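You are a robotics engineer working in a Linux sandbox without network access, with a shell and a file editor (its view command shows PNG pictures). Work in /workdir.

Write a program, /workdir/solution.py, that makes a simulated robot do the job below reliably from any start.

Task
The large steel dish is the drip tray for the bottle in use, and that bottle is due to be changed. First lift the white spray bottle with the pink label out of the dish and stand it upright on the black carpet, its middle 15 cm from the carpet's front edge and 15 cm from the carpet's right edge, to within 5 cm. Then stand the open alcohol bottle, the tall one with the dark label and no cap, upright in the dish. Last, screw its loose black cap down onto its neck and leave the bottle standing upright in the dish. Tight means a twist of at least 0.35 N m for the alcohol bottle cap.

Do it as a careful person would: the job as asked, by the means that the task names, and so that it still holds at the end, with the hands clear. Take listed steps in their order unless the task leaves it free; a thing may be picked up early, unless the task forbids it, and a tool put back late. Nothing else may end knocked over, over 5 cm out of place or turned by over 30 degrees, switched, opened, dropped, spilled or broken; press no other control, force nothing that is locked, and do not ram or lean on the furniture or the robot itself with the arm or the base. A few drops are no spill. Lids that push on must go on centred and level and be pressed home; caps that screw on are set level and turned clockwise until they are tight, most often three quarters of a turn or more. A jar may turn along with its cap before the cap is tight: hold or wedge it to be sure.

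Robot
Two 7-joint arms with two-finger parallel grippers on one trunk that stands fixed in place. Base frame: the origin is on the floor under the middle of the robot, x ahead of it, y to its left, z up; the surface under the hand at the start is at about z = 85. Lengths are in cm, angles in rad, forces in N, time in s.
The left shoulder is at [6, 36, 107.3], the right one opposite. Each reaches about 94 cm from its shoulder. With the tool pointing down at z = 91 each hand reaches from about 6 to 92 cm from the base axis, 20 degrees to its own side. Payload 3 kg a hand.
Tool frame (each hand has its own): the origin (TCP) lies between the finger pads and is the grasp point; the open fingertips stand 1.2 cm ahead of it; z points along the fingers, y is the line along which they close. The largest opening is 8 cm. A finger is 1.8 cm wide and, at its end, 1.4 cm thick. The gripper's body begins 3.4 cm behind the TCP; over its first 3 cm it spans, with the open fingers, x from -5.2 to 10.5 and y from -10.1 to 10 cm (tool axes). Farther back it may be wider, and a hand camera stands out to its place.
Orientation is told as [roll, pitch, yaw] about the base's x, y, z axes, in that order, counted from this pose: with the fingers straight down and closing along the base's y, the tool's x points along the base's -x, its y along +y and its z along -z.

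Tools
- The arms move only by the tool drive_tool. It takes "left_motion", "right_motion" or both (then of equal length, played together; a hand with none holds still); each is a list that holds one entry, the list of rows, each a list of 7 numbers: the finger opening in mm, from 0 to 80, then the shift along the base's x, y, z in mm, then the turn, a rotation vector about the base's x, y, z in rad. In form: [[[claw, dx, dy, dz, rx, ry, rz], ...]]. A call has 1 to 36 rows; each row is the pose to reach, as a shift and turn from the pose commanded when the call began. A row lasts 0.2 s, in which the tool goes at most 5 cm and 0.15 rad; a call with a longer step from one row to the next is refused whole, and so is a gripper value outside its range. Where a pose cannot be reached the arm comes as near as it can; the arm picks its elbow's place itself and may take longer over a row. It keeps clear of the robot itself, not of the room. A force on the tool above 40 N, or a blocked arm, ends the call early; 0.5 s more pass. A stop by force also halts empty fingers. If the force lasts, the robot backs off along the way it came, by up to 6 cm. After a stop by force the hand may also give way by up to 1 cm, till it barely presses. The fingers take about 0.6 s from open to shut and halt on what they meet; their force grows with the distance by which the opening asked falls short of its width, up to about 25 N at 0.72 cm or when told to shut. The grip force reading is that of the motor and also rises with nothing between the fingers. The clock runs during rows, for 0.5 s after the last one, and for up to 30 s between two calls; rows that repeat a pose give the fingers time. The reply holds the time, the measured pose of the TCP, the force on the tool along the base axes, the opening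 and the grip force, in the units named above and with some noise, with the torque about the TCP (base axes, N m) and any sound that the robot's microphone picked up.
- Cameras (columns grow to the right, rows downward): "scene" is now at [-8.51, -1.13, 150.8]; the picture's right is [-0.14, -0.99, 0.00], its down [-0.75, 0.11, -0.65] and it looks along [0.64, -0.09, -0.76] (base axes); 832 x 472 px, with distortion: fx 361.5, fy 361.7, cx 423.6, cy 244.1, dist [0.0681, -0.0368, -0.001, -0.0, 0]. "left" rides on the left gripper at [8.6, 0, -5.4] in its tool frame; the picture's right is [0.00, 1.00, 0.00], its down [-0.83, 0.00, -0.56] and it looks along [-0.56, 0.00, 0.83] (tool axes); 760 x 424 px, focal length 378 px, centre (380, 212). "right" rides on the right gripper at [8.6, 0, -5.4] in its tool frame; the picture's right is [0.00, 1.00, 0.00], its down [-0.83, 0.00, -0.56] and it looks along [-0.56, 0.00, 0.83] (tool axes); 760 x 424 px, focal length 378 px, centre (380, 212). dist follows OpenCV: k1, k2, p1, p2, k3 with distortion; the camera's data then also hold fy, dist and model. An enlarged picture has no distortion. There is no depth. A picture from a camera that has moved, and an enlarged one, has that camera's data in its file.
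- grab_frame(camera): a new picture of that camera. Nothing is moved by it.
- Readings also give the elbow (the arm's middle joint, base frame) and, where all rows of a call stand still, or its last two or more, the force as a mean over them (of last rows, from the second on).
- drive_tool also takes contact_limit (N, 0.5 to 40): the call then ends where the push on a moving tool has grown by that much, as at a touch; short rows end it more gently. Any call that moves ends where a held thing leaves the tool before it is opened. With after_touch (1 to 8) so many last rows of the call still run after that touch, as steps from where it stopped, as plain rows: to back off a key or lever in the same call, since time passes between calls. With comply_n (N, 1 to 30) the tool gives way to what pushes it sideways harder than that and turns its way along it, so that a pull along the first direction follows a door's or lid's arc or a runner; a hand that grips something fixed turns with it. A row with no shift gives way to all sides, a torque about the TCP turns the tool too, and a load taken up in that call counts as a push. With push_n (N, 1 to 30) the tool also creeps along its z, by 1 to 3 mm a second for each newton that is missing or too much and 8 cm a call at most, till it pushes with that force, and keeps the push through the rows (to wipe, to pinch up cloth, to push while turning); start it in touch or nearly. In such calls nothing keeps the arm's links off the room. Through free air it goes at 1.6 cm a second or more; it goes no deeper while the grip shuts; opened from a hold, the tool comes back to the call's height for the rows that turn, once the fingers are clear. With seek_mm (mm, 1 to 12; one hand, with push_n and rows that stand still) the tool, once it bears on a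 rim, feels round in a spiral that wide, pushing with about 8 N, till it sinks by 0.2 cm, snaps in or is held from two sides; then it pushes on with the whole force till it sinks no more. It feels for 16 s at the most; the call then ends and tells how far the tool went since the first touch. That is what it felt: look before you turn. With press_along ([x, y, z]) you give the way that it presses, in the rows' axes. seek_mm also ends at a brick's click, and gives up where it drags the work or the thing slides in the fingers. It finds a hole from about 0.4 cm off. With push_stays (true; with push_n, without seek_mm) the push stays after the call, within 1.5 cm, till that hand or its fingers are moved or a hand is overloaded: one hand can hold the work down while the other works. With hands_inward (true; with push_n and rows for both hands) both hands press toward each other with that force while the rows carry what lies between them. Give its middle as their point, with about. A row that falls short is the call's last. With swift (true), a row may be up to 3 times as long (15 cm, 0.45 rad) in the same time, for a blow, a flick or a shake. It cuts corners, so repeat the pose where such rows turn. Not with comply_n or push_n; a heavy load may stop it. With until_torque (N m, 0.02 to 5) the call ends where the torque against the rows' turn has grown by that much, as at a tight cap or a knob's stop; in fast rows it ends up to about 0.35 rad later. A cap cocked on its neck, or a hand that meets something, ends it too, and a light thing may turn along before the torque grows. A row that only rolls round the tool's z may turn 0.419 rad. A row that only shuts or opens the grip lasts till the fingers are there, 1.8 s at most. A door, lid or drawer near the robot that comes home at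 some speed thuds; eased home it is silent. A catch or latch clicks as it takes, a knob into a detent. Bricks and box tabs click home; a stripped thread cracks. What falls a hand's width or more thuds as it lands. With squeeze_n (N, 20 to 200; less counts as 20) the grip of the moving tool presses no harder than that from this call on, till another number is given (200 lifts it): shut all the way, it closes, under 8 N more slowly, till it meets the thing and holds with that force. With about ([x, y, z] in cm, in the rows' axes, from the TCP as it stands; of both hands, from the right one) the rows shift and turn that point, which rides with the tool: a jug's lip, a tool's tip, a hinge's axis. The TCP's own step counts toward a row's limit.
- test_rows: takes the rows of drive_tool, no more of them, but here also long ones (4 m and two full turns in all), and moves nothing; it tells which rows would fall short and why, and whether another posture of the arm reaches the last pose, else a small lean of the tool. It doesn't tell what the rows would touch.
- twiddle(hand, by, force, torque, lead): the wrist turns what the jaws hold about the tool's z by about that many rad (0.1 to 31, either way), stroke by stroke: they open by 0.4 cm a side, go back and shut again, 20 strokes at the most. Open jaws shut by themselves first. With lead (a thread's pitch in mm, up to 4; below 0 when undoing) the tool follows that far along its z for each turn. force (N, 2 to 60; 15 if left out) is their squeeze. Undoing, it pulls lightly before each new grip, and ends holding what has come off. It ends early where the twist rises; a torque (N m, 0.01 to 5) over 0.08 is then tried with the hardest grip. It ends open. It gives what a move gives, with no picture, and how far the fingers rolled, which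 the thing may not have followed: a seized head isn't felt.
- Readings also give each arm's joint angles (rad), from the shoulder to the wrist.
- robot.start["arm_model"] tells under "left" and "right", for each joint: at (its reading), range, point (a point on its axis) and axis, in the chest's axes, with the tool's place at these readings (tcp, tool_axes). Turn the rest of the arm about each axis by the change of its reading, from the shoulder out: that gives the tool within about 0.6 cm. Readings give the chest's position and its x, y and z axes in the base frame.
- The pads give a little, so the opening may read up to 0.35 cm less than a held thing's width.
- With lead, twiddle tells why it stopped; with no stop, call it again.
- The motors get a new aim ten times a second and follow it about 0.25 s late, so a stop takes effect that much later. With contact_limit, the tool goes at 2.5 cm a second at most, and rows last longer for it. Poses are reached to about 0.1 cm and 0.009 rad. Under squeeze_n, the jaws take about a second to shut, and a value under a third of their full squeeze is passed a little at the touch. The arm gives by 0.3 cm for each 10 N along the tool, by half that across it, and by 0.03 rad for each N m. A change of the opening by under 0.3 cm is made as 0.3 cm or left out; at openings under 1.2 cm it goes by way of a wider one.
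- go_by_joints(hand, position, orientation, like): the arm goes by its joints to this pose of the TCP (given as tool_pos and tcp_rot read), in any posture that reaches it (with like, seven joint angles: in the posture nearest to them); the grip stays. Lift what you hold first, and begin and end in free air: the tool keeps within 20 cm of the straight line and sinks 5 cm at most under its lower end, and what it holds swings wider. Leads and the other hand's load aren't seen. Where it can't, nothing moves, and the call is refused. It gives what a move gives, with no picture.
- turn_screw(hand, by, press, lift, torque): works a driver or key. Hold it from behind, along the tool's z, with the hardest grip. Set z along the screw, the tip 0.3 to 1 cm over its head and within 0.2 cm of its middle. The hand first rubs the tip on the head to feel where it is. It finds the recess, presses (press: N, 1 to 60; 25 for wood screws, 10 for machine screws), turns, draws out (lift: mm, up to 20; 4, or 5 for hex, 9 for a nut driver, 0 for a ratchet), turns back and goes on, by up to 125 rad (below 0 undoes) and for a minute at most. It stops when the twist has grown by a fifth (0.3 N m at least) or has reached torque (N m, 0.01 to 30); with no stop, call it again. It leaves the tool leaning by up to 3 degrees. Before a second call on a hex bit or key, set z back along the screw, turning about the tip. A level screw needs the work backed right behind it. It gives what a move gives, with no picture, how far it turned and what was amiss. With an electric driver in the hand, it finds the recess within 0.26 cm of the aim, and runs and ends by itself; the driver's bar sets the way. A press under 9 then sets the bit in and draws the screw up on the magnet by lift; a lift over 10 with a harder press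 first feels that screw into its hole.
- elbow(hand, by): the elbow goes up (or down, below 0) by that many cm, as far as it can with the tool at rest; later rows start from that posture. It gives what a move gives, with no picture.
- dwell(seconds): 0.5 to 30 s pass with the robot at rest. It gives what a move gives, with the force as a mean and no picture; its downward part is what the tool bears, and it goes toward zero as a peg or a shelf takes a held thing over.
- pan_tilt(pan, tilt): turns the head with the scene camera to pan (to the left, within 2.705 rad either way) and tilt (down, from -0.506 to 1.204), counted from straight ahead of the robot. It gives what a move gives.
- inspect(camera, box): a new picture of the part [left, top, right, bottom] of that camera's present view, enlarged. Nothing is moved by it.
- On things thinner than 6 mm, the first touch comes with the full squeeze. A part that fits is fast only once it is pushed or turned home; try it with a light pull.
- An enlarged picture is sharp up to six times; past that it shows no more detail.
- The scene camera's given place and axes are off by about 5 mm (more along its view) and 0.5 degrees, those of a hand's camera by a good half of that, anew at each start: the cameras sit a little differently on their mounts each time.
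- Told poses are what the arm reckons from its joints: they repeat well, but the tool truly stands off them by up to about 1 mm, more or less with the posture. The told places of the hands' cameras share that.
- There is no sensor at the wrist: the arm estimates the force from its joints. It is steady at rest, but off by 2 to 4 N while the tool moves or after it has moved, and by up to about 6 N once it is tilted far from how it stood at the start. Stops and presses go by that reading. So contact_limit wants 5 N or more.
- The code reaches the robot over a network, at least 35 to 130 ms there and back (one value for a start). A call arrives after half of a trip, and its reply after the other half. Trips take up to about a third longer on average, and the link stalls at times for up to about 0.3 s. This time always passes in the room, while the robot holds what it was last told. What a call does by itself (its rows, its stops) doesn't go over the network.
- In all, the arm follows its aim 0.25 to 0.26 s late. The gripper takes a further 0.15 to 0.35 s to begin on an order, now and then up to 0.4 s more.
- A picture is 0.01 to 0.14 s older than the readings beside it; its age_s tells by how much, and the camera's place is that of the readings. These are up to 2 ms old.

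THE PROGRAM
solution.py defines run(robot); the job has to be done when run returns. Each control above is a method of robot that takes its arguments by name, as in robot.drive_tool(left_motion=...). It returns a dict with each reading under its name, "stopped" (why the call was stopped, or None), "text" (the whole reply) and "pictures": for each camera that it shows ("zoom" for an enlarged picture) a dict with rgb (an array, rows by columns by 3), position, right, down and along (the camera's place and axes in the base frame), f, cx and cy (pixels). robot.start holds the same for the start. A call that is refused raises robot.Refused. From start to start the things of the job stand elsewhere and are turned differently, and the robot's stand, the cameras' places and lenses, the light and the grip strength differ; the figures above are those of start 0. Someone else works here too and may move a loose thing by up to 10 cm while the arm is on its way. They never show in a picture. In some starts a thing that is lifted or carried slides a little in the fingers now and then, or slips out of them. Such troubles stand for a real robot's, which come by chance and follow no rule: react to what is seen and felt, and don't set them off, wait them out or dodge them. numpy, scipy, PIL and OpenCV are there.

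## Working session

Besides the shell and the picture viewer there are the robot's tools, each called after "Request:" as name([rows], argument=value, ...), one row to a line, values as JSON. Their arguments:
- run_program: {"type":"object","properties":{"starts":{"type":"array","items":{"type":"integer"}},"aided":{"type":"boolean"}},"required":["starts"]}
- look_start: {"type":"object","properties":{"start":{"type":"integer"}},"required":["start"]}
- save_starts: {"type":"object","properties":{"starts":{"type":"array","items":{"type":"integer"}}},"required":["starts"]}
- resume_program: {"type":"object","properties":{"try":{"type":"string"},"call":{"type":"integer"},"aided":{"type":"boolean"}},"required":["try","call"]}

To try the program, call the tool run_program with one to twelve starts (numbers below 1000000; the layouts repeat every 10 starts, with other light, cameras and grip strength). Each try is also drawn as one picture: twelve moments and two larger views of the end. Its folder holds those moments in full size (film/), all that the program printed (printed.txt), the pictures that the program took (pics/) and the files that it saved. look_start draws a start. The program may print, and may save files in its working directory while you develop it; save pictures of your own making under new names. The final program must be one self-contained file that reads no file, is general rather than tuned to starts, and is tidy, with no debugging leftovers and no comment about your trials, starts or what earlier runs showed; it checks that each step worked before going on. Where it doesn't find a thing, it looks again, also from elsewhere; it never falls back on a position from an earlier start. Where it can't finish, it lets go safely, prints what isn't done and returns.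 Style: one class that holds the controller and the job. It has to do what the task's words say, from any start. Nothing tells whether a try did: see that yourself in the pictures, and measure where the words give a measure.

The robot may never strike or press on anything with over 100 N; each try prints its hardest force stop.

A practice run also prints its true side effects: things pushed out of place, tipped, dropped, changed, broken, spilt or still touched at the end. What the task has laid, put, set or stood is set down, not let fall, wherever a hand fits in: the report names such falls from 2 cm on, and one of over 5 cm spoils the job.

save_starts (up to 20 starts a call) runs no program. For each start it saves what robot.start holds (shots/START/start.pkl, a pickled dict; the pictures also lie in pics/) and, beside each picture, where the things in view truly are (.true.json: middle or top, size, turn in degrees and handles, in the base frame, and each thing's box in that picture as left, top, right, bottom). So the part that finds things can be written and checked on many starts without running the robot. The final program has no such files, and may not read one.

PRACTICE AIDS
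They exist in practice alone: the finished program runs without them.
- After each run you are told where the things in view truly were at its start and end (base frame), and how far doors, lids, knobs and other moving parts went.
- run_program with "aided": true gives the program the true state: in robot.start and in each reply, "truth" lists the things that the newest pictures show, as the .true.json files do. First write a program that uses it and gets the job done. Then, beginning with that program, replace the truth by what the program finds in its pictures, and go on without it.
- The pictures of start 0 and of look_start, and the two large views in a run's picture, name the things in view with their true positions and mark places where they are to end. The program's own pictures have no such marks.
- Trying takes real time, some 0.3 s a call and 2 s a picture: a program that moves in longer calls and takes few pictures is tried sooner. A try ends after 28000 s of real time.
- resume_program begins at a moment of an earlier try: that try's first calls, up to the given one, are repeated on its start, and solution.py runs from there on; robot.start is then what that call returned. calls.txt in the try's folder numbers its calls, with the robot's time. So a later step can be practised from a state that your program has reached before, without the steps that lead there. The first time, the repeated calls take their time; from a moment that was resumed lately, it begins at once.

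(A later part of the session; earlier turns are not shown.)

Request:
run_program(starts=[1,2,3,4,5,6,7,8,9,10], aided=true)

```text
start 1: the program ran to its end; ended at 121 s after 82 calls; force stops 0; side effects: parts dish was pushed out of place; alcohol is still touched; alcohol/cap is still touched; picture: runs/006_start1/film.png
truly, at the start (base frame, cm): glue activator bottle middle [35.2, -25.0, 95.6], turned -90.0 degrees; black bench carpet top [64.0, 0.0, 85.6], turned -90.0 degrees; alcohol bottle middle [35.1, -12.8, 94.2], turned 58.0 degrees; parts dish top [35.2, -25.0, 86.4], turned -90.0 degrees; activator spray button middle [35.2, -25.0, 105.9], slid to -0.0 (shut 0.0, open 0.4); steel parts dish middle [35.2, -25.0, 87.1], turned -90.0 degrees; alcohol bottle cap middle [35.0, 10.0, 85.8], turned -90.0 degrees
truly, at the end (base frame, cm): glue activator bottle middle [63.1, -6.9, 94.8], turned -124.0 degrees; black bench carpet top [64.0, 0.0, 85.6], turned -90.0 degrees; alcohol bottle middle [33.8, -38.0, 94.2], turned 30.0 degrees; parts dish top [33.2, -48.2, 86.4], turned -81.0 degrees; alcohol bottle cap middle [33.9, -32.8, 112.4], turned -90.0 degrees; steel parts dish middle [33.2, -48.2, 87.1], turned -81.0 degrees
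truly, parts that move: activator spray button slides from 0 (shut) to 4 (open) mm: -0 at the start, -0 to -0 on the way, -0 at the end; multimeter dial turns from 0 (shut) to 180 (open) degrees: 0 at the start, 0 to 0 on the way, 0 at the end
 0.  ] F [1.8, -2.3, -2.3] M [0.09, 0.03, -0.29] gap 5.54 37.2 q [-0.103, 0.215, -0.096, 2.459, 0.831, 1.913, 0.326]
gripped 42 t 63.3 right [ 35.15 -12.87  94.25] z [-0.84  0.54 -0.  ] F [1.7, -1.1, -0.6] M [0.33, -0.09, -0.46] gap 4.52 37.1 q [0.079, 0.433, 0.129, 2.229, 0.812, 1.878, 0.384]
43 drive_tool t 65.8 CHANGE alcohol bottle right [-0.05 -0.02  0.16] -> [-3.48 -0.04  0.18] yaw 58.0 58.0 tilt 0 1 L [ 47.96  30.04 125.04] 8.0 R [ 35.17 -12.88  99.68] 4.52 [0.9, -2.4, -5.6]
46 drive_tool t 67.2 CHANGE parts dish None [ 35.2 -25.   86.4] -> [ 34.9 -26.8  86.4] yaw -90.0 -88.0 tilt 0 0 L [ 47.98  30.03 125.03] 8.0 R [ 35.19 -16.83  99.73] 4.52 [0.9, 0.7, -3.3]
47 drive_tool t 68.4 CHANGE parts dish None [ 34.9 -26.8  86.4] -> [ 34.5 -31.   86.4] yaw -88.0 -87.0 tilt 0 0 L [ 47.97  30.04 125.03] 8.0 R [ 35.19 -21.03  99.66] 4.52 [1.7, -0.1, -3.1]
48 drive_tool t 69.6 CHANGE parts dish None [ 34.5 -31.   86.4] -> [ 34.2 -34.9  86.4] yaw -87.0 -86.0 tilt 0 0 L [ 47.97  30.02 125.04] 8.0 R [ 35.2  -24.98  99.71] 4.52 [1.7, 0.4, -6.0]
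50 drive_tool t 71.4 CHANGE parts dish None [ 34.2 -34.9  86.4] -> [ 33.4 -44.8  86.4] yaw -86.0 -83.0 tilt 0 0 L [ 47.97  30.03 125.04] 8.0 R [ 34.21 -34.95  99.68] 4.52 [2.4, 1.2, -2.2]
51 drive_tool t 74.7 CHANGE parts dish None [ 33.4 -44.8  86.4] -> [ 33.2 -48.2  86.4] yaw -83.0 -81.0 tilt 0 0 L [ 47.96  30.03 125.04] 8.0 R [ 33.94 -38.27  97.68] 4.52 [1.0, -2.7, -3.6]
56    > left hand out of reach, approached as far as the arm can: row 31 (row 31: the arm would meet the other arm; short by 0.7 cm and 0.017 rad)
58    > left hand out of reach, approached as far as the arm can: row 2 (row 2: the arm would meet the other arm; short by 0.9 cm and 0.087 rad)
60    > left hand out of reach, approached as far as the arm can: row 3 (row 3: the arm would meet the other arm; short by 0.3 cm and 0.087 rad)
62    > left hand out of reach, approached as far as the arm can: row 14 (row 14: the arm would meet the other arm; short by 0.4 cm and 0.105 rad)
64    > left hand out of reach, approached as far as the arm can: row 8 (row 8: the arm would meet the other arm; short by 0.2 cm and 0.105 rad)
64    > the left wrist leant on something, up to 13 N
79    > left hand out of reach, approached as far as the arm can: row 10 (row 10: the arm would meet the other arm; short by 1.9 cm and 0.0 rad)
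81    > left hand out of reach, approached as far as the arm can: row 1 (row 1: the arm would meet the other arm; short by 1.2 cm and 0.0 rad)

start 2: the program ran to its end; ended at 126 s after 82 calls; force stops 0; side effects: alcohol is still touched; alcohol/cap is still touched; picture: runs/006_start2/film.png
truly, at the start (base frame, cm): glue activator bottle middle [40.2, -20.0, 95.6], turned -90.0 degrees; black bench carpet top [69.0, 5.0, 85.6], turned -90.0 degrees; alcohol bottle middle [41.8, -1.4, 94.2], turned -106.0 degrees; parts dish top [40.2, -20.0, 86.4], turned -90.0 degrees; activator spray button middle [40.2, -20.0, 105.9], slid to -0.0 (shut 0.0, open 0.4); alcohol bottle cap middle [40.0, 15.0, 85.8], turned -90.0 degrees
truly, at the end (base frame, cm): glue activator bottle middle [68.1, -1.8, 94.8], turned -125.0 degrees; black bench carpet top [69.0, 5.0, 85.6], turned -90.0 degrees; alcohol bottle middle [40.1, -19.9, 95.6], turned -61.0 degrees; parts dish top [40.1, -20.0, 86.4], turned -92.0 degrees; alcohol bottle cap middle [40.1, -19.9, 106.9], turned -90.0 degrees; steel parts dish middle [40.1, -20.0, 87.1], turned -92.0 degrees
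truly, parts that move: activator spray button slides from 0 (shut) to 4 (open) mm: -0 at the start, -0 to -0 on the way, -0 at the end; multimeter dial turns from 0 (shut) to 180 (open) degrees: 0 at the start, 0 to 0 on the way, 0 at the end
gripped 17 t 25.6 right [ 40.2  -20.08  97.55] z [-0.57  0.82 -0.  ] F [1.8, 2.5, 2.8] M [-0.09, -0.61, 0.3] gap 5.52 40.1 q [-0.021, 0.304, -0.051, 2.325, 0.962, 1.897, 0.405]
gripped 42 t 61.3 right [41.79 -1.51 94.29] z [0.27 0.96 0.  ] F [1.5, 4.5, 1.3] M [-0.21, -0.23, -0.11] gap 4.54 40.5 q [0.276, 0.164, 0.206, 2.686, 2.293, 1.349, 0.192]

start 3: the program ran to its end; ended at 125 s after 82 calls; force stops 0; side effects: alcohol is still touched; alcohol/cap is still touched; picture: runs/006_start3/film.png
truly, at the start (base frame, cm): glue activator bottle middle [35.2, -20.0, 95.6], turned -90.0 degrees; black bench carpet top [64.0, 5.0, 85.6], turned -90.0 degrees; alcohol bottle middle [34.2, 1.3, 94.2], turned -150.0 degrees; parts dish top [35.2, -20.0, 86.4], turned -90.0 degrees; activator spray button middle [35.2, -20.0, 105.9], slid to -0.0 (shut 0.0, open 0.4); steel parts dish middle [35.2, -20.0, 87.1], turned -90.0 degrees
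truly, at the end (base frame, cm): glue activator bottle middle [62.9, -1.7, 94.8], turned -125.0 degrees; black bench carpet top [64.0, 5.0, 85.6], turned -90.0 degrees; alcohol bottle middle [35.1, -19.9, 95.6], turned -150.0 degrees; parts dish top [35.2, -20.0, 86.4], turned -90.0 degrees; alcohol bottle cap middle [35.2, -19.9, 106.8], turned -90.0 degrees; steel parts dish middle [35.2, -20.0, 87.1], turned -90.0 degrees
truly, parts that move: activator spray button slides from 0 (shut) to 4 (open) mm: -0 at the start, -0 to -0 on the way, -0 at the end; multimeter dial turns from 0 (shut) to 180 (open) degrees: 0 at the start, 0 to 0 on the way, 0 at the end
gripped 17 t 26.7 right [ 35.27 -20.12  97.5 ] z [-0.57  0.82  0.  ] F [-2.9, -0.7, -0.3] M [-0.37, 0.13, -0.42] gap 5.54 32.6 q [0.0, 0.201, -0.073, 2.485, 0.944, 1.861, 0.354]
gripped 42 t 63.8 right [34.31  1.18 94.23] z [-0.5   0.87  0.  ] F [-2.8, -2.4, 1.0] M [-0.49, -0.04, -0.53] gap 4.55 32.4 q [0.288, 0.318, 0.171, 2.438, 1.485, 1.546, 0.393]
62    > left hand out of reach, approached as far as the arm can: row 13 (row 13: the arm would meet the other arm; short by 0.0 cm and 0.14 rad)

start 4: the program ran to its end; ended at 127 s after 82 calls; force stops 0; side effects: alcohol is still touched; alcohol/cap is still touched; picture: runs/006_start4/film.png
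truly, at the start (base frame, cm): glue activator bottle middle [40.2, -20.0, 95.6], turned -90.0 degrees; black bench carpet top [69.0, 5.0, 85.6], turned -90.0 degrees; alcohol bottle middle [42.3, 9.0, 94.2], turned 73.0 degrees; parts dish top [40.2, -20.0, 86.4], turned -90.0 degrees; activator spray button middle [40.2, -20.0, 105.9], slid to -0.0 (shut 0.0, open 0.4); steel parts dish middle [40.2, -20.0, 87.1], turned -90.0 degrees; cored solder wire middle [82.7, -34.9, 85.1], turned -87.0 degrees; grey jack lead middle [83.5, 45.5, 89.4]; alcohol bottle cap middle [40.0, 15.0, 85.8], turned -90.0 degrees; single coil pickup middle [86.5, -9.6, 86.3], turned -82.0 degrees; amplifier fuse middle [84.0, -4.0, 85.9], turned -20.0 degrees
truly, at the end (base frame, cm): glue activator bottle middle [68.1, -1.8, 94.8], turned -126.0 degrees; black bench carpet top [69.0, 5.0, 85.6], turned -90.0 degrees; alcohol bottle middle [40.3, -19.9, 95.6], turned 120.0 degrees; parts dish top [40.2, -20.0, 86.4], turned -90.0 degrees; alcohol bottle cap middle [40.3, -19.9, 106.9], turned -90.0 degrees; steel parts dish middle [40.2, -20.0, 87.1], turned -90.0 degrees
truly, parts that move: activator spray button slides from 0 (shut) to 4 (open) mm: -0 at the start, -0 to -0 on the way, -0 at the end; multimeter dial turns from 0 (shut) to 180 (open) degrees: 0 at the start, 0 to 0 on the way, 0 at the end
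gripped 17 t 25.9 right [ 40.27 -20.11  97.48] z [-0.58  0.82 -0.  ] F [-3.3, 0.1, -0.8] M [0.18, 0.14, -0.48] gap 5.52 27.0 q [0.059, 0.311, -0.133, 2.318, 0.969, 1.918, 0.393]
gripped 42 t 61.4 right [42.23  8.92 94.36] z [0.3  0.95 0.  ] F [-1.0, 0.9, -2.4] M [0.34, 0.03, -0.21] gap 4.53 27.1 q [0.449, 0.283, 0.278, 2.484, 2.546, 1.204, 0.147]

start 5: the program ran to its end; ended at 125 s after 82 calls; force stops 0; side effects: alcohol is still touched; alcohol/cap is still touched; picture: runs/006_start5/film.png
truly, at the start (base frame, cm): glue activator bottle middle [45.2, -20.0, 95.6], turned -90.0 degrees; black bench carpet top [74.0, 5.0, 85.6], turned -90.0 degrees; alcohol bottle middle [45.8, -7.5, 94.2], turned 170.0 degrees; parts dish top [45.2, -20.0, 86.4], turned -90.0 degrees; activator spray button middle [45.2, -20.0, 105.9], slid to -0.0 (shut 0.0, open 0.4); alcohol bottle cap middle [45.0, 15.0, 85.8], turned -90.0 degrees; steel parts dish middle [45.2, -20.0, 87.1], turned -90.0 degrees
truly, at the end (base frame, cm): glue activator bottle middle [73.1, -2.0, 94.8], turned -125.0 degrees; black bench carpet top [74.0, 5.0, 85.6], turned -90.0 degrees; alcohol bottle middle [45.0, -19.8, 95.6], turned -150.0 degrees; parts dish top [45.1, -19.9, 86.4], turned -91.0 degrees; alcohol bottle cap middle [45.1, -19.9, 107.0], turned -90.0 degrees; steel parts dish middle [45.1, -19.9, 87.1], turned -91.0 degrees
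truly, parts that move: activator spray button slides from 0 (shut) to 4 (open) mm: -0 at the start, -0 to -0 on the way, -0 at the end; multimeter dial turns from 0 (shut) to 180 (open) degrees: 0 at the start, 0 to 0 on the way, 0 at the end
gripped 17 t 26.1 right [ 45.27 -20.07  97.54] z [-0.57  0.82  0.  ] F [3.2, -2.0, 1.8] M [-0.36, -0.51, 0.02] gap 5.52 40.9 q [-0.056, 0.41, -0.014, 2.155, 0.979, 1.927, 0.466]
gripped 42 t 61.3 right [45.73 -7.62 94.33] z [ 0.18  0.98 -0.01] F [2.2, -3.0, 1.6] M [-0.26, -0.29, -0.01] gap 4.54 41.2 q [0.117, 0.206, 0.131, 2.609, 1.962, 1.408, 0.291]

start 6: the program ran to its end; ended at 123 s after 82 calls; force stops 0; side effects: alcohol is still touched; alcohol/cap is still touched; picture: runs/006_start6/film.png
truly, at the start (base frame, cm): glue activator bottle middle [40.2, -25.0, 95.6], turned -90.0 degrees; black bench carpet top [69.0, 0.0, 85.6], turned -90.0 degrees; alcohol bottle middle [39.6, -4.7, 94.2], turned 60.0 degrees; parts dish top [40.2, -25.0, 86.4], turned -90.0 degrees; activator spray button middle [40.2, -25.0, 105.9], slid to -0.0 (shut 0.0, open 0.4); steel parts dish middle [40.2, -25.0, 87.1], turned -90.0 degrees; alcohol bottle cap middle [40.0, 10.0, 85.8], turned -90.0 degrees
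truly, at the end (base frame, cm): glue activator bottle middle [68.0, -6.9, 94.8], turned -125.0 degrees; black bench carpet top [69.0, 0.0, 85.6], turned -90.0 degrees; alcohol bottle middle [40.1, -25.0, 95.6], turned 29.0 degrees; parts dish top [40.2, -25.0, 86.4], turned -90.0 degrees; alcohol bottle cap middle [40.2, -25.1, 106.9], turned -90.0 degrees; steel parts dish middle [40.2, -25.0, 87.1], turned -90.0 degrees
truly, parts that move: activator spray button slides from 0 (shut) to 4 (open) mm: -0 at the start, -0 to -0 on the way, -0 at the end; multimeter dial turns from 0 (shut) to 180 (open) degrees: 0 at the start, 0 to 0 on the way, 0 at the end
gripped 17 t 26.9 right [ 40.23 -25.11  97.51] z [-0.57  0.82 -0.  ] F [2.9, -5.9, -0.2] M [-0.11, 0.43, -0.33] gap 5.52 44.1 q [-0.129, 0.318, -0.054, 2.297, 0.857, 1.946, 0.374]
gripped 42 t 63.5 right [39.65 -4.73 94.38] z [-0.87  0.49  0.  ] F [3.6, -5.4, 1.2] M [0.14, 0.26, -0.55] gap 4.54 43.9 q [0.143, 0.588, 0.215, 1.976, 0.885, 1.873, 0.527]
62    > left hand out of reach, approached as far as the arm can: row 11 (row 11: the arm would meet the other arm; short by 0.0 cm and 0.087 rad)

start 7: the program ran to its end; ended at 127 s after 82 calls; force stops 0; side effects: alcohol is still touched; alcohol/cap is still touched; picture: runs/006_start7/film.png
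truly, at the start (base frame, cm): glue activator bottle middle [40.2, -20.0, 95.6], turned -90.0 degrees; black bench carpet top [69.0, 5.0, 85.6], turned -90.0 degrees; alcohol bottle middle [40.1, 8.9, 94.2], turned -16.0 degrees; parts dish top [40.2, -20.0, 86.4], turned -90.0 degrees; activator spray button middle [40.2, -20.0, 105.9], slid to -0.0 (shut 0.0, open 0.4); steel parts dish middle [40.2, -20.0, 87.1], turned -90.0 degrees; alcohol bottle cap middle [40.0, 15.0, 85.8], turned -90.0 degrees
truly, at the end (base frame, cm): glue activator bottle middle [68.0, -1.9, 94.8], turned -125.0 degrees; black bench carpet top [69.0, 5.0, 85.6], turned -90.0 degrees; alcohol bottle middle [40.1, -19.9, 95.6], turned 30.0 degrees; parts dish top [40.2, -20.0, 86.4], turned -90.0 degrees; alcohol bottle cap middle [40.1, -19.8, 106.9], turned -90.0 degrees; steel parts dish middle [40.2, -20.0, 87.1], turned -90.0 degrees
truly, parts that move: activator spray button slides from 0 (shut) to 4 (open) mm: -0 at the start, -0 to -0 on the way, -0 at the end; multimeter dial turns from 0 (shut) to 180 (open) degrees: 0 at the start, 0 to 0 on the way, 0 at the end
gripped 17 t 25.1 right [ 40.24 -20.06  97.47] z [-0.58  0.82 -0.  ] F [-2.0, -1.5, 1.0] M [0.09, -0.4, -0.09] gap 5.51 37.4 q [-0.01, 0.307, -0.059, 2.321, 0.962, 1.899, 0.403]
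gripped 42 t 61.3 right [40.13  8.79 94.33] z [ 0.27  0.96 -0.  ] F [-0.9, -0.7, 0.2] M [-0.1, -0.32, 0.33] gap 4.55 37.0 q [0.389, 0.265, 0.353, 2.527, 2.534, 1.218, 0.127]

start 8: the program ran to its end; ended at 117 s after 82 calls; force stops 0; side effects: activator tipped; activator on the floor; parts dish was pushed out of place; alcohol is still touched; alcohol/cap is still touched; picture: runs/006_start8/film.png
truly, at the start (base frame, cm): glue activator bottle middle [45.2, -20.0, 95.6], turned -90.0 degrees; black bench carpet top [74.0, 5.0, 85.6], turned -90.0 degrees; alcohol bottle middle [46.3, -1.9, 94.2], turned 148.0 degrees; parts dish top [45.2, -20.0, 86.4], turned -90.0 degrees; activator spray button middle [45.2, -20.0, 105.9], slid to -0.0 (shut 0.0, open 0.4); alcohol bottle cap middle [45.0, 15.0, 85.8], turned -90.0 degrees; steel parts dish middle [45.2, -20.0, 87.1], turned -90.0 degrees
truly, at the end (base frame, cm): black bench carpet top [74.0, 5.0, 85.6], turned -90.0 degrees; alcohol bottle middle [67.8, -5.3, 96.2], turned 120.0 degrees; parts dish top [67.9, -5.2, 87.0], turned -115.0 degrees; alcohol bottle cap middle [67.8, -5.2, 107.0], turned -81.0 degrees; steel parts dish middle [67.9, -5.2, 87.7], turned -115.0 degrees; multimeter dial middle [100.8, 3.9, 89.1], turned to 0.0 degrees (shut 0.0, open 180.0); test lead middle [95.5, 14.9, 86.3]; used nine volt battery middle [102.5, -11.5, 88.0], turned -80.0 degrees; cored solder wire middle [87.7, -34.9, 85.1], turned -87.0 degrees; multimeter middle [102.4, 8.4, 87.1], turned -110.0 degrees; test lead plug middle [101.7, 15.8, 88.8], turned -110.0 degrees; test lead middle [100.5, 18.6, 86.5]; test lead plug middle [102.2, 17.1, 88.8], turned -110.0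 degrees; soldering iron cradle middle [93.5, -39.7, 87.3], turned -90.0 degrees; test probe middle [105.9, 14.8, 89.1], turned -110.0 degrees; test probe middle [107.1, 12.6, 89.1], turned -110.0 degrees
truly, parts that move: activator spray button slides from 0 (shut) to 4 (open) mm: -0 at the start, -0 to -0 on the way, -0 at the end; multimeter dial turns from 0 (shut) to 180 (open) degrees: 0 at the start, 0 to 0 on the way, 0 at the end
gripped 17 t 25.9 right [ 45.25 -20.18  97.46] z [-0.58  0.82 -0.  ] F [0.0, -2.9, -0.7] M [0.07, -0.2, -0.09] gap 5.5 31.6 q [-0.005, 0.41, -0.07, 2.152, 0.984, 1.941, 0.461]
18 drive_tool t 27.9 CHANGE glue activator bottle right [-1.86  0.07  0.18] -> [-4.56  0.09  0.16] yaw -90.0 -89.0 tilt 0 0 L [ 48.01  29.99 124.99] 8.0 R [ 45.22 -20.18 101.46] 5.5 [-0.2, -2.8, -3.3]
21 drive_tool t 29.9 CHANGE parts dish None [ 45.2 -20.   86.4] -> [ 50.9 -15.9  86.4] yaw -90.0 -99.0 tilt 0 0 L [ 47.99  30.   125.  ] 8.0 R [ 54.49 -14.1  101.52] 5.5 [-4.0, -3.5, -1.8]
22 drive_tool t 31.6 CHANGE parts dish None [ 50.9 -15.9  86.4] -> [59.2 -9.4 88.9] yaw -99.0 -117.0 tilt 0 0 L [ 48.  30. 125.] 8.0 R [ 63.72  -8.07 101.5 ] 5.5 [-2.0, -1.4, -0.3]
23 drive_tool t 33.4 CHANGE parts dish None [59.2 -9.4 88.9] -> [69.1 -4.6 89. ] yaw -117.0 -110.0 tilt 0 0 L [ 48.    29.99 125.01] 8.0 R [ 73.08  -1.97 101.54] 5.5 [-1.5, -1.4, 1.7]
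27 drive_tool t 37.1 CHANGE parts dish None [69.1 -4.6 89. ] -> [67.9 -5.3 87. ] yaw -110.0 -115.0 tilt 0 0 L [ 48.01  29.99 125.  ] 8.0 R [ 72.96  -2.09 101.45] 8.0 [-1.6, -1.4, -2.2]
28 drive_tool t 38.9 CHANGE glue activator bottle None [71.4 -2.8 96.5] -> [73.1 -9.1 95.7] yaw -131.0 -130.0 tilt 6 39 L [ 48.02  29.97 124.99] 8.0 R [ 73.05 -12.01 101.42] 8.0 [-0.3, 0.1, 0.4]
32 drive_tool t 41.0 CHANGE glue activator bottle None [73.1 -9.1 95.7] -> [ 70.9 -33.   87.8] yaw -130.0 -116.0 tilt 39 90 L [ 48.02  30.   124.99] 8.0 R [ 73.04 -12.05 113.98] 8.0 [-1.8, -0.9, -1.6]
33    > heard: click, thud, thud
33 drive_tool t 44.2 CHANGE glue activator bottle None [ 70.9 -33.   87.8] -> [ 55.3 -98.6   2.9] yaw -116.0 -169.0 tilt 90 91 L [ 48.01  29.99 125.  ] 8.0 R [ 55.66  -7.68 114.99] 8.0 [1.0, -2.9, 0.8]
34 drive_tool t 51.5 CHANGE glue activator bottle None [ 55.3 -98.6   2.9] -> [ 57.3 -98.2   2.8] yaw -169.0 -169.0 tilt 91 90 L [ 48.01  29.97 125.  ] 8.0 R [55.62 -7.73 97.97] 8.0 [-2.1, -2.9, 0.5]
gripped 42 t 60.0 right [46.34 -1.98 94.28] z [-0.85  0.53  0.  ] F [-0.6, -1.7, 0.8] M [0.07, -0.26, -0.04] gap 4.54 30.9 q [0.25, 0.728, 0.096, 1.712, 0.979, 1.951, 0.611]
62    > left hand out of reach, approached as far as the arm can: row 17 (row 17: joint 7 at its end (1 is at the shoulder); short by 0.1 cm and 0.14 rad)
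64    > left hand out of reach, approached as far as the arm can: row 17 (row 17: joint 3 at its end (1 is at the shoulder); short by 0.4 cm and 0.105 rad)

start 9: the program ran to its end; ended at 118 s after 82 calls; force stops 0; side effects: parts dish was pushed out of place; alcohol is still touched; alcohol/cap is still touched; picture: runs/006_start9/film.png
truly, at the start (base frame, cm): glue activator bottle middle [45.2, -20.0, 95.6], turned -90.0 degrees; black bench carpet top [74.0, 5.0, 85.6], turned -90.0 degrees; alcohol bottle middle [43.8, -0.4, 94.2], turned 69.0 degrees; parts dish top [45.2, -20.0, 86.4], turned -90.0 degrees; activator spray button middle [45.2, -20.0, 105.9], slid to -0.0 (shut 0.0, open 0.4); steel parts dish middle [45.2, -20.0, 87.1], turned -90.0 degrees; alcohol bottle cap middle [45.0, 15.0, 85.8], turned -90.0 degrees
truly, at the end (base frame, cm): glue activator bottle middle [73.0, -1.9, 94.8], turned -121.0 degrees; black bench carpet top [74.0, 5.0, 85.6], turned -90.0 degrees; alcohol bottle middle [47.1, -31.0, 94.2], turned 120.0 degrees; parts dish top [49.7, -40.7, 86.4], turned -85.0 degrees; alcohol bottle cap middle [46.8, -28.7, 110.4], turned -100.0 degrees; steel parts dish middle [49.7, -40.7, 87.1], turned -85.0 degrees
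truly, parts that move: activator spray button slides from 0 (shut) to 4 (open) mm: -0 at the start, -0 to -0 on the way, -0 at the end; multimeter dial turns from 0 (shut) to 180 (open) degrees: 0 at the start, 0 to 0 on the way, 0 at the end
gripped 17 t 26.8 right [ 45.26 -20.08  97.49] z [-0.57  0.82  0.  ] F [1.3, -1.3, 0.7] M [0.3, -0.3, 0.16] gap 5.53 32.5 q [-0.017, 0.407, -0.054, 2.155, 0.986, 1.932, 0.461]
gripped 42 t 63.6 right [43.75 -0.47 94.33] z [0.36 0.93 0.  ] F [0.0, 0.3, 0.3] M [0.51, -0.09, -0.15] gap 4.55 32.1 q [0.271, 0.185, 0.25, 2.649, 2.424, 1.306, 0.168]
43 drive_tool t 66.1 CHANGE alcohol bottle right [-0.13  0.02  0.08] -> [-3.71  0.08  0.14] yaw 69.0 69.0 tilt 0 1 L [ 48.  30. 125.] 8.01 R [43.78 -0.5  99.71] 4.55 [2.1, -0.5, 0.4]
47 drive_tool t 69.1 CHANGE alcohol bottle right [-3.71  0.08  0.14] -> [-4.05 -0.01  0.29] yaw 69.0 103.0 tilt 1 1 L [ 48.02  30.01 125.  ] 8.01 R [ 44.77 -13.38  99.75] 4.55 [-0.5, 1.1, -0.4]
49 inspect t 70.5 CHANGE parts dish None [ 45.2 -20.   86.4] -> [ 46.8 -29.3  86.4] yaw -90.0 -90.0 tilt 0 0 L [ 48.01  30.   125.01] 8.01 R [ 45.16 -20.08  99.71] 4.55 [-1.6, 1.8, -0.4]
50 drive_tool t 72.2 CHANGE parts dish None [ 46.8 -29.3  86.4] -> [ 49.  -38.4  86.4] yaw -90.0 -86.0 tilt 0 0 L [ 48.01  29.99 125.01] 8.01 R [ 46.83 -29.26  99.69] 4.55 [-0.2, 0.8, -1.5]
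51 drive_tool t 75.0 CHANGE parts dish None [ 49.  -38.4  86.4] -> [ 49.7 -40.7  86.4] yaw -86.0 -85.0 tilt 0 0 L [ 48.01  29.99 125.01] 8.01 R [ 47.42 -31.54  98.25] 4.55 [1.4, -0.3, -0.3]
58    > left hand out of reach, approached as far as the arm can: row 6 (row 6: the arm is stretched; short by 0.4 cm and 0.052 rad)
60    > left hand out of reach, approached as far as the arm can: row 5 (row 5: the arm is stretched; short by 0.1 cm and 0.087 rad)
62    > left hand out of reach, approached as far as the arm can: row 6 (row 6: the arm is stretched; short by 0.3 cm and 0.07 rad)
64    > left hand out of reach, approached as far as the arm can: row 3 (row 3: the arm is stretched; short by 0.4 cm and 0.07 rad)
79    > left hand out of reach, approached as far as the arm can: row 10 (row 10: the arm is stretched; short by 1.5 cm and 0.0 rad)
81    > left hand out of reach, approached as far as the arm can: row 2 (row 2: the arm is stretched; short by 1.1 cm and 0.0 rad)

start 10: the program ran to its end; ended at 129 s after 82 calls; force stops 0; side effects: alcohol is still touched; alcohol/cap is still touched; picture: runs/006_start10/film.png
truly, at the start (base frame, cm): glue activator bottle middle [35.2, -20.0, 95.6], turned -90.0 degrees; black bench carpet top [64.0, 5.0, 85.6], turned -90.0 degrees; alcohol bottle middle [33.6, 2.9, 94.2], turned 76.0 degrees; parts dish top [35.2, -20.0, 86.4], turned -90.0 degrees; activator spray button middle [35.2, -20.0, 105.9], slid to -0.0 (shut 0.0, open 0.4); cored solder wire middle [77.7, -34.9, 85.1], turned -87.0 degrees; steel parts dish middle [35.2, -20.0, 87.1], turned -90.0 degrees; soldering iron middle [83.5, -37.8, 88.9], turned -90.0 degrees; grey jack lead middle [78.5, 45.5, 89.4]; thin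 ground lead middle [77.0, 50.2, 88.4]; test lead middle [85.5, 14.9, 86.3]; soldering iron cradle middle [83.5, -39.7, 87.3], turned -90.0 degrees; wired control plate middle [84.6, 50.3, 94.1], turned -84.0 degrees; braided pickup lead middle [77.3, 53.0, 88.9]; test lead plug middle [91.7, 15.8, 88.8], turned -110.0 degrees; test lead plug middle [92.2, 17.1, 88.8], turned -110.0 degrees
truly, at the end (base frame, cm): glue activator bottle middle [63.0, -2.0, 94.8], turned -117.0 degrees; black bench carpet top [64.0, 5.0, 85.6], turned -90.0 degrees; alcohol bottle middle [35.1, -19.9, 95.6], turned 120.0 degrees; parts dish top [35.2, -20.0, 86.4], turned -90.0 degrees; alcohol bottle cap middle [35.1, -19.9, 106.9], turned -90.0 degrees; steel parts dish middle [35.2, -20.0, 87.1], turned -90.0 degrees
truly, parts that move: activator spray button slides from 0 (shut) to 4 (open) mm: -0 at the start, -0 to -0 on the way, -0 at the end; multimeter dial turns from 0 (shut) to 180 (open) degrees: 0 at the start, 0 to 0 on the way, 0 at the end
gripped 17 t 25.9 right [ 35.25 -20.02  97.53] z [-0.57  0.82  0.  ] F [0.2, -0.1, 1.0] M [-0.1, -0.02, 0.26] gap 5.54 24.0 q [-0.017, 0.199, -0.054, 2.485, 0.944, 1.859, 0.358]
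22 drive_tool t 31.2 CHANGE glue activator bottle right [-1.93 -0.03  0.04] -> [-2.9  -0.04 -0.01] yaw -90.0 -106.0 tilt 0 0 L [ 47.99  30.01 124.98] 7.99 R [ 53.75  -7.99 101.5 ] 5.51 [-0.4, 1.6, -1.0]
gripped 42 t 62.6 right [33.53  2.79 94.23] z [ 0.23  0.97 -0.  ] F [-2.4, 1.5, 0.3] M [-0.02, 0.05, 0.03] gap 4.54 23.7 q [2.478, -0.422, -1.854, 2.756, 2.384, 1.105, -0.126]
```

```bash
cd /workdir/dev; ls ../runs/006_start2; cat > vis.py <<'EOF'
import numpy as np, pickle, cv2, glob
from PIL import Image
np.set_printoptions(precision=2,suppress=True,linewidth=200)
SP,AL,CAP,DISH='glue activator bottle','alcohol bottle','alcohol bottle cap','parts dish'
def load(run): return pickle.load(open(f'/workdir/runs/{run}/log.pkl','rb'))
def get(L,tag,k=0): return [e for e in L if e['tag']==tag][k]
def proj(p,X):
    d=np.asarray(X,float)-p['position']; z=d@p['along']; x=d@p['right']/z; y=d@p['down']/z
    if 'dist' in p:
        k1,k2,p1,p2,k3=p['dist']; r=x*x+y*y; g=1+k1*r+k2*r*r+k3*r**3
        x,y=x*g+2*p1*x*y+p2*(r+2*x*x),y*g+p1*(r+2*y*y)+2*p2*x*y
    return np.stack([p['cx']+p['f']*x,p['cy']+p.get('fy',p['f'])*y],-1)
def at(e,n): t=e['truth'][n]; return np.array(t.get('centre',t.get('top')))
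def rectify(p,o,ex,ey,xr,yr,s=40):
    xs=np.arange(xr[0],xr[1],1/s); ys=np.arange(yr[1],yr[0],-1/s)
    X=o+xs[None,:,None]*ex+ys[:,None,None]*ey
    uv=(proj(p,X)-0.5).astype(np.float32)
    im=cv2.remap(p['rgb'],uv[...,0],uv[...,1],cv2.INTER_CUBIC)
    im=np.ascontiguousarray((255*(im/255.)**0.65).astype(np.uint8))
    for y in range(int(np.ceil(yr[0])),int(yr[1])+1):
        r=int((yr[1]-y)*s); cv2.line(im,(0,r),(25,r),(0,255,0),1); cv2.putText(im,str(y),(2,r-2),0,0.4,(0,255,0))
        for c in range(int(np.ceil(xr[0])),int(xr[1])+1): cv2.circle(im,(int((c-xr[0])*s),r),1,(0,255,0) if c else (255,0,0),-1)
    return im
EOF
cat > g1.py <<'EOF'
from vis import *
L=load('006_start3'); print([e['tag'] for e in L])
out=[]
for tag,n,offs in(('far_'+SP,SP,(0.3,2.8)),('far_'+AL,AL,(0,2.3))):
    e=get(L,tag); c=at(e,n); c[2]=e['truth'][n]['foot_top_z'][0]; p=e['pic']
    d=p['position']-c; d[2]=0; d/=np.linalg.norm(d); ex=np.cross([0,0,1],d)
    for off in offs: out.append(rectify(p,c+off*d,ex,np.array([0,0,1.]),(-4.5,4.5),(-1.5,21.5)))
e=get(L,'z_'+SP);n=SP
c=at(e,n); c[2]=e['truth'][n]['foot_top_z'][0]; p=e['pic']
d=p['position']-c; d[2]=0; d/=np.linalg.norm(d); ex=np.cross([0,0,1],d)
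out.append(rectify(p,c,ex,np.array([0,0,1.]),(-4.5,4.5),(-1.5,21.5)))
Image.fromarray(np.hstack(out)).save('/tmp/m.png')
EOF
python3 g1.py
```

```text
calls.txt
film
film.png
log.pkl
pics
printed.txt
solution.py
['survey', 'z_glue activator bottle', 'z_alcohol bottle', 'z_alcohol bottle cap', 'far_glue activator bottle', 'far', 'near_glue activator bottle', 'at_glue activator bottle', 'held_glue activator bottle', 'lift_glue activator bottle', 'lift_glue activator bottle', 'carried_glue activator bottle', 'carried_glue activator bottle', 'placed_glue activator bottle', 'survey2', 'z_parts dish', 'far_alcohol bottle', 'far', 'near_alcohol bottle', 'at_alcohol bottle', 'held_alcohol bottle', 'lift_alcohol bottle', 'lifted', 'over_parts dish', 'stood_alcohol bottle', 'survey3', 'neck', 'neck', 'neck', 'neck', 'survey4', 'far_alcohol bottle cap', 'near_alcohol bottle cap', 'at_alcohol bottle cap', 'lift_alcohol bottle cap', 'carried_alcohol bottle cap', 'over_alcohol bottle cap']
```

View /tmp/m.png

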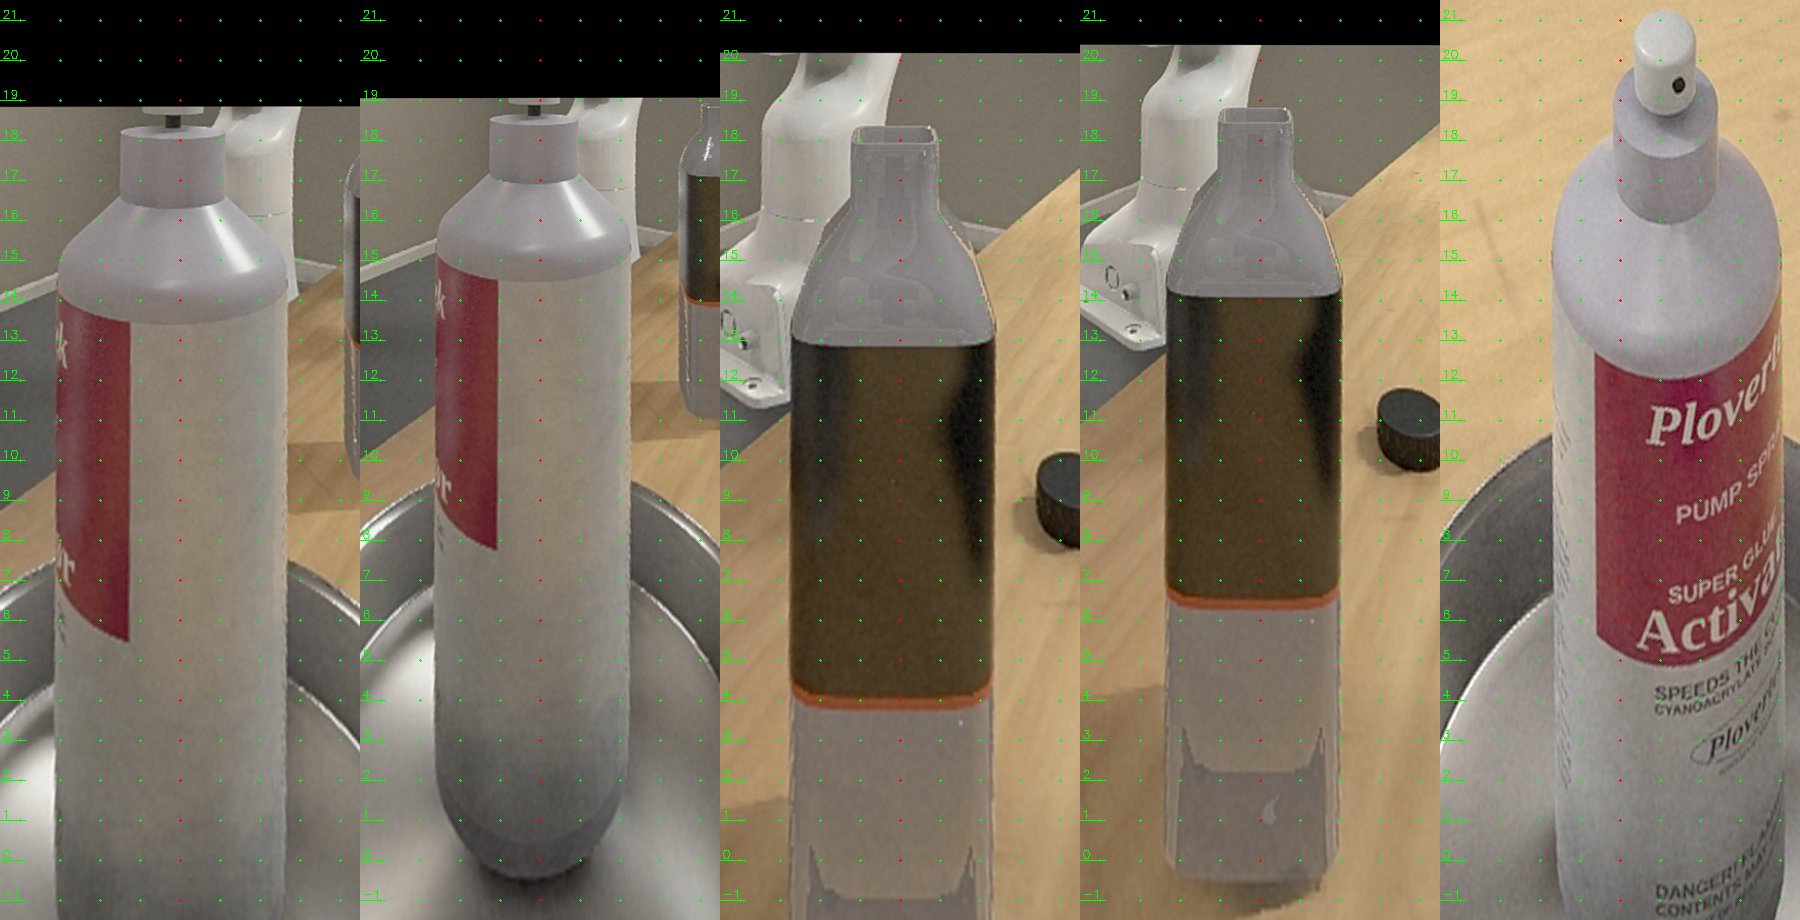

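```bash
cd /workdir/dev; cat > g2.py <<'EOF'
from vis import *
rows=[]
for r in ('006_start3','006_start5','006_start7'):
    L=load(r); out=[]
    for k in range(4):
        e=get(L,'neck',k); c=at(e,AL); c[2]=104.8; a=np.radians(e['truth'][AL]['yaw']%90)
        out.append(rectify(e['pic'],c,np.array([np.cos(a),np.sin(a),0]),np.array([-np.sin(a),np.cos(a),0]),(-3,3),(-3,3),s=70))
    rows.append(np.hstack(out))
Image.fromarray(np.vstack(rows)).save('/tmp/m.png')
def tile(items,cols,sc,out):
    w,h=int(832*sc),int(474*sc); W=Image.new('RGB',(w*cols,h*((len(items)+cols-1)//cols)))
    for i,a in enumerate(items): W.paste(Image.fromarray(a).resize((int(a.shape[1]*sc),int(a.shape[0]*sc))),((i%cols)*w,(i//cols)*h))
    W.save(out)
L8=load('006_start8');L9=load('006_start9');L4=load('006_start4');L6=load('006_start6')
g=lambda L,t,k=0:get(L,t,k)['pic']['rgb']
tile([g(L4,'lift_'+SP),g(L8,'lift_'+SP),g(L4,'carried_'+SP,1),g(L4,'lift_'+AL),g(L9,'lift_'+AL),g(L4,'over_'+DISH),g(L4,'lifted'),g(L6,'survey4'),g(L6,'neck')],3,0.7,'/tmp/m2.png')
EOF
python3 g2.py
```

```text
(no output)
```

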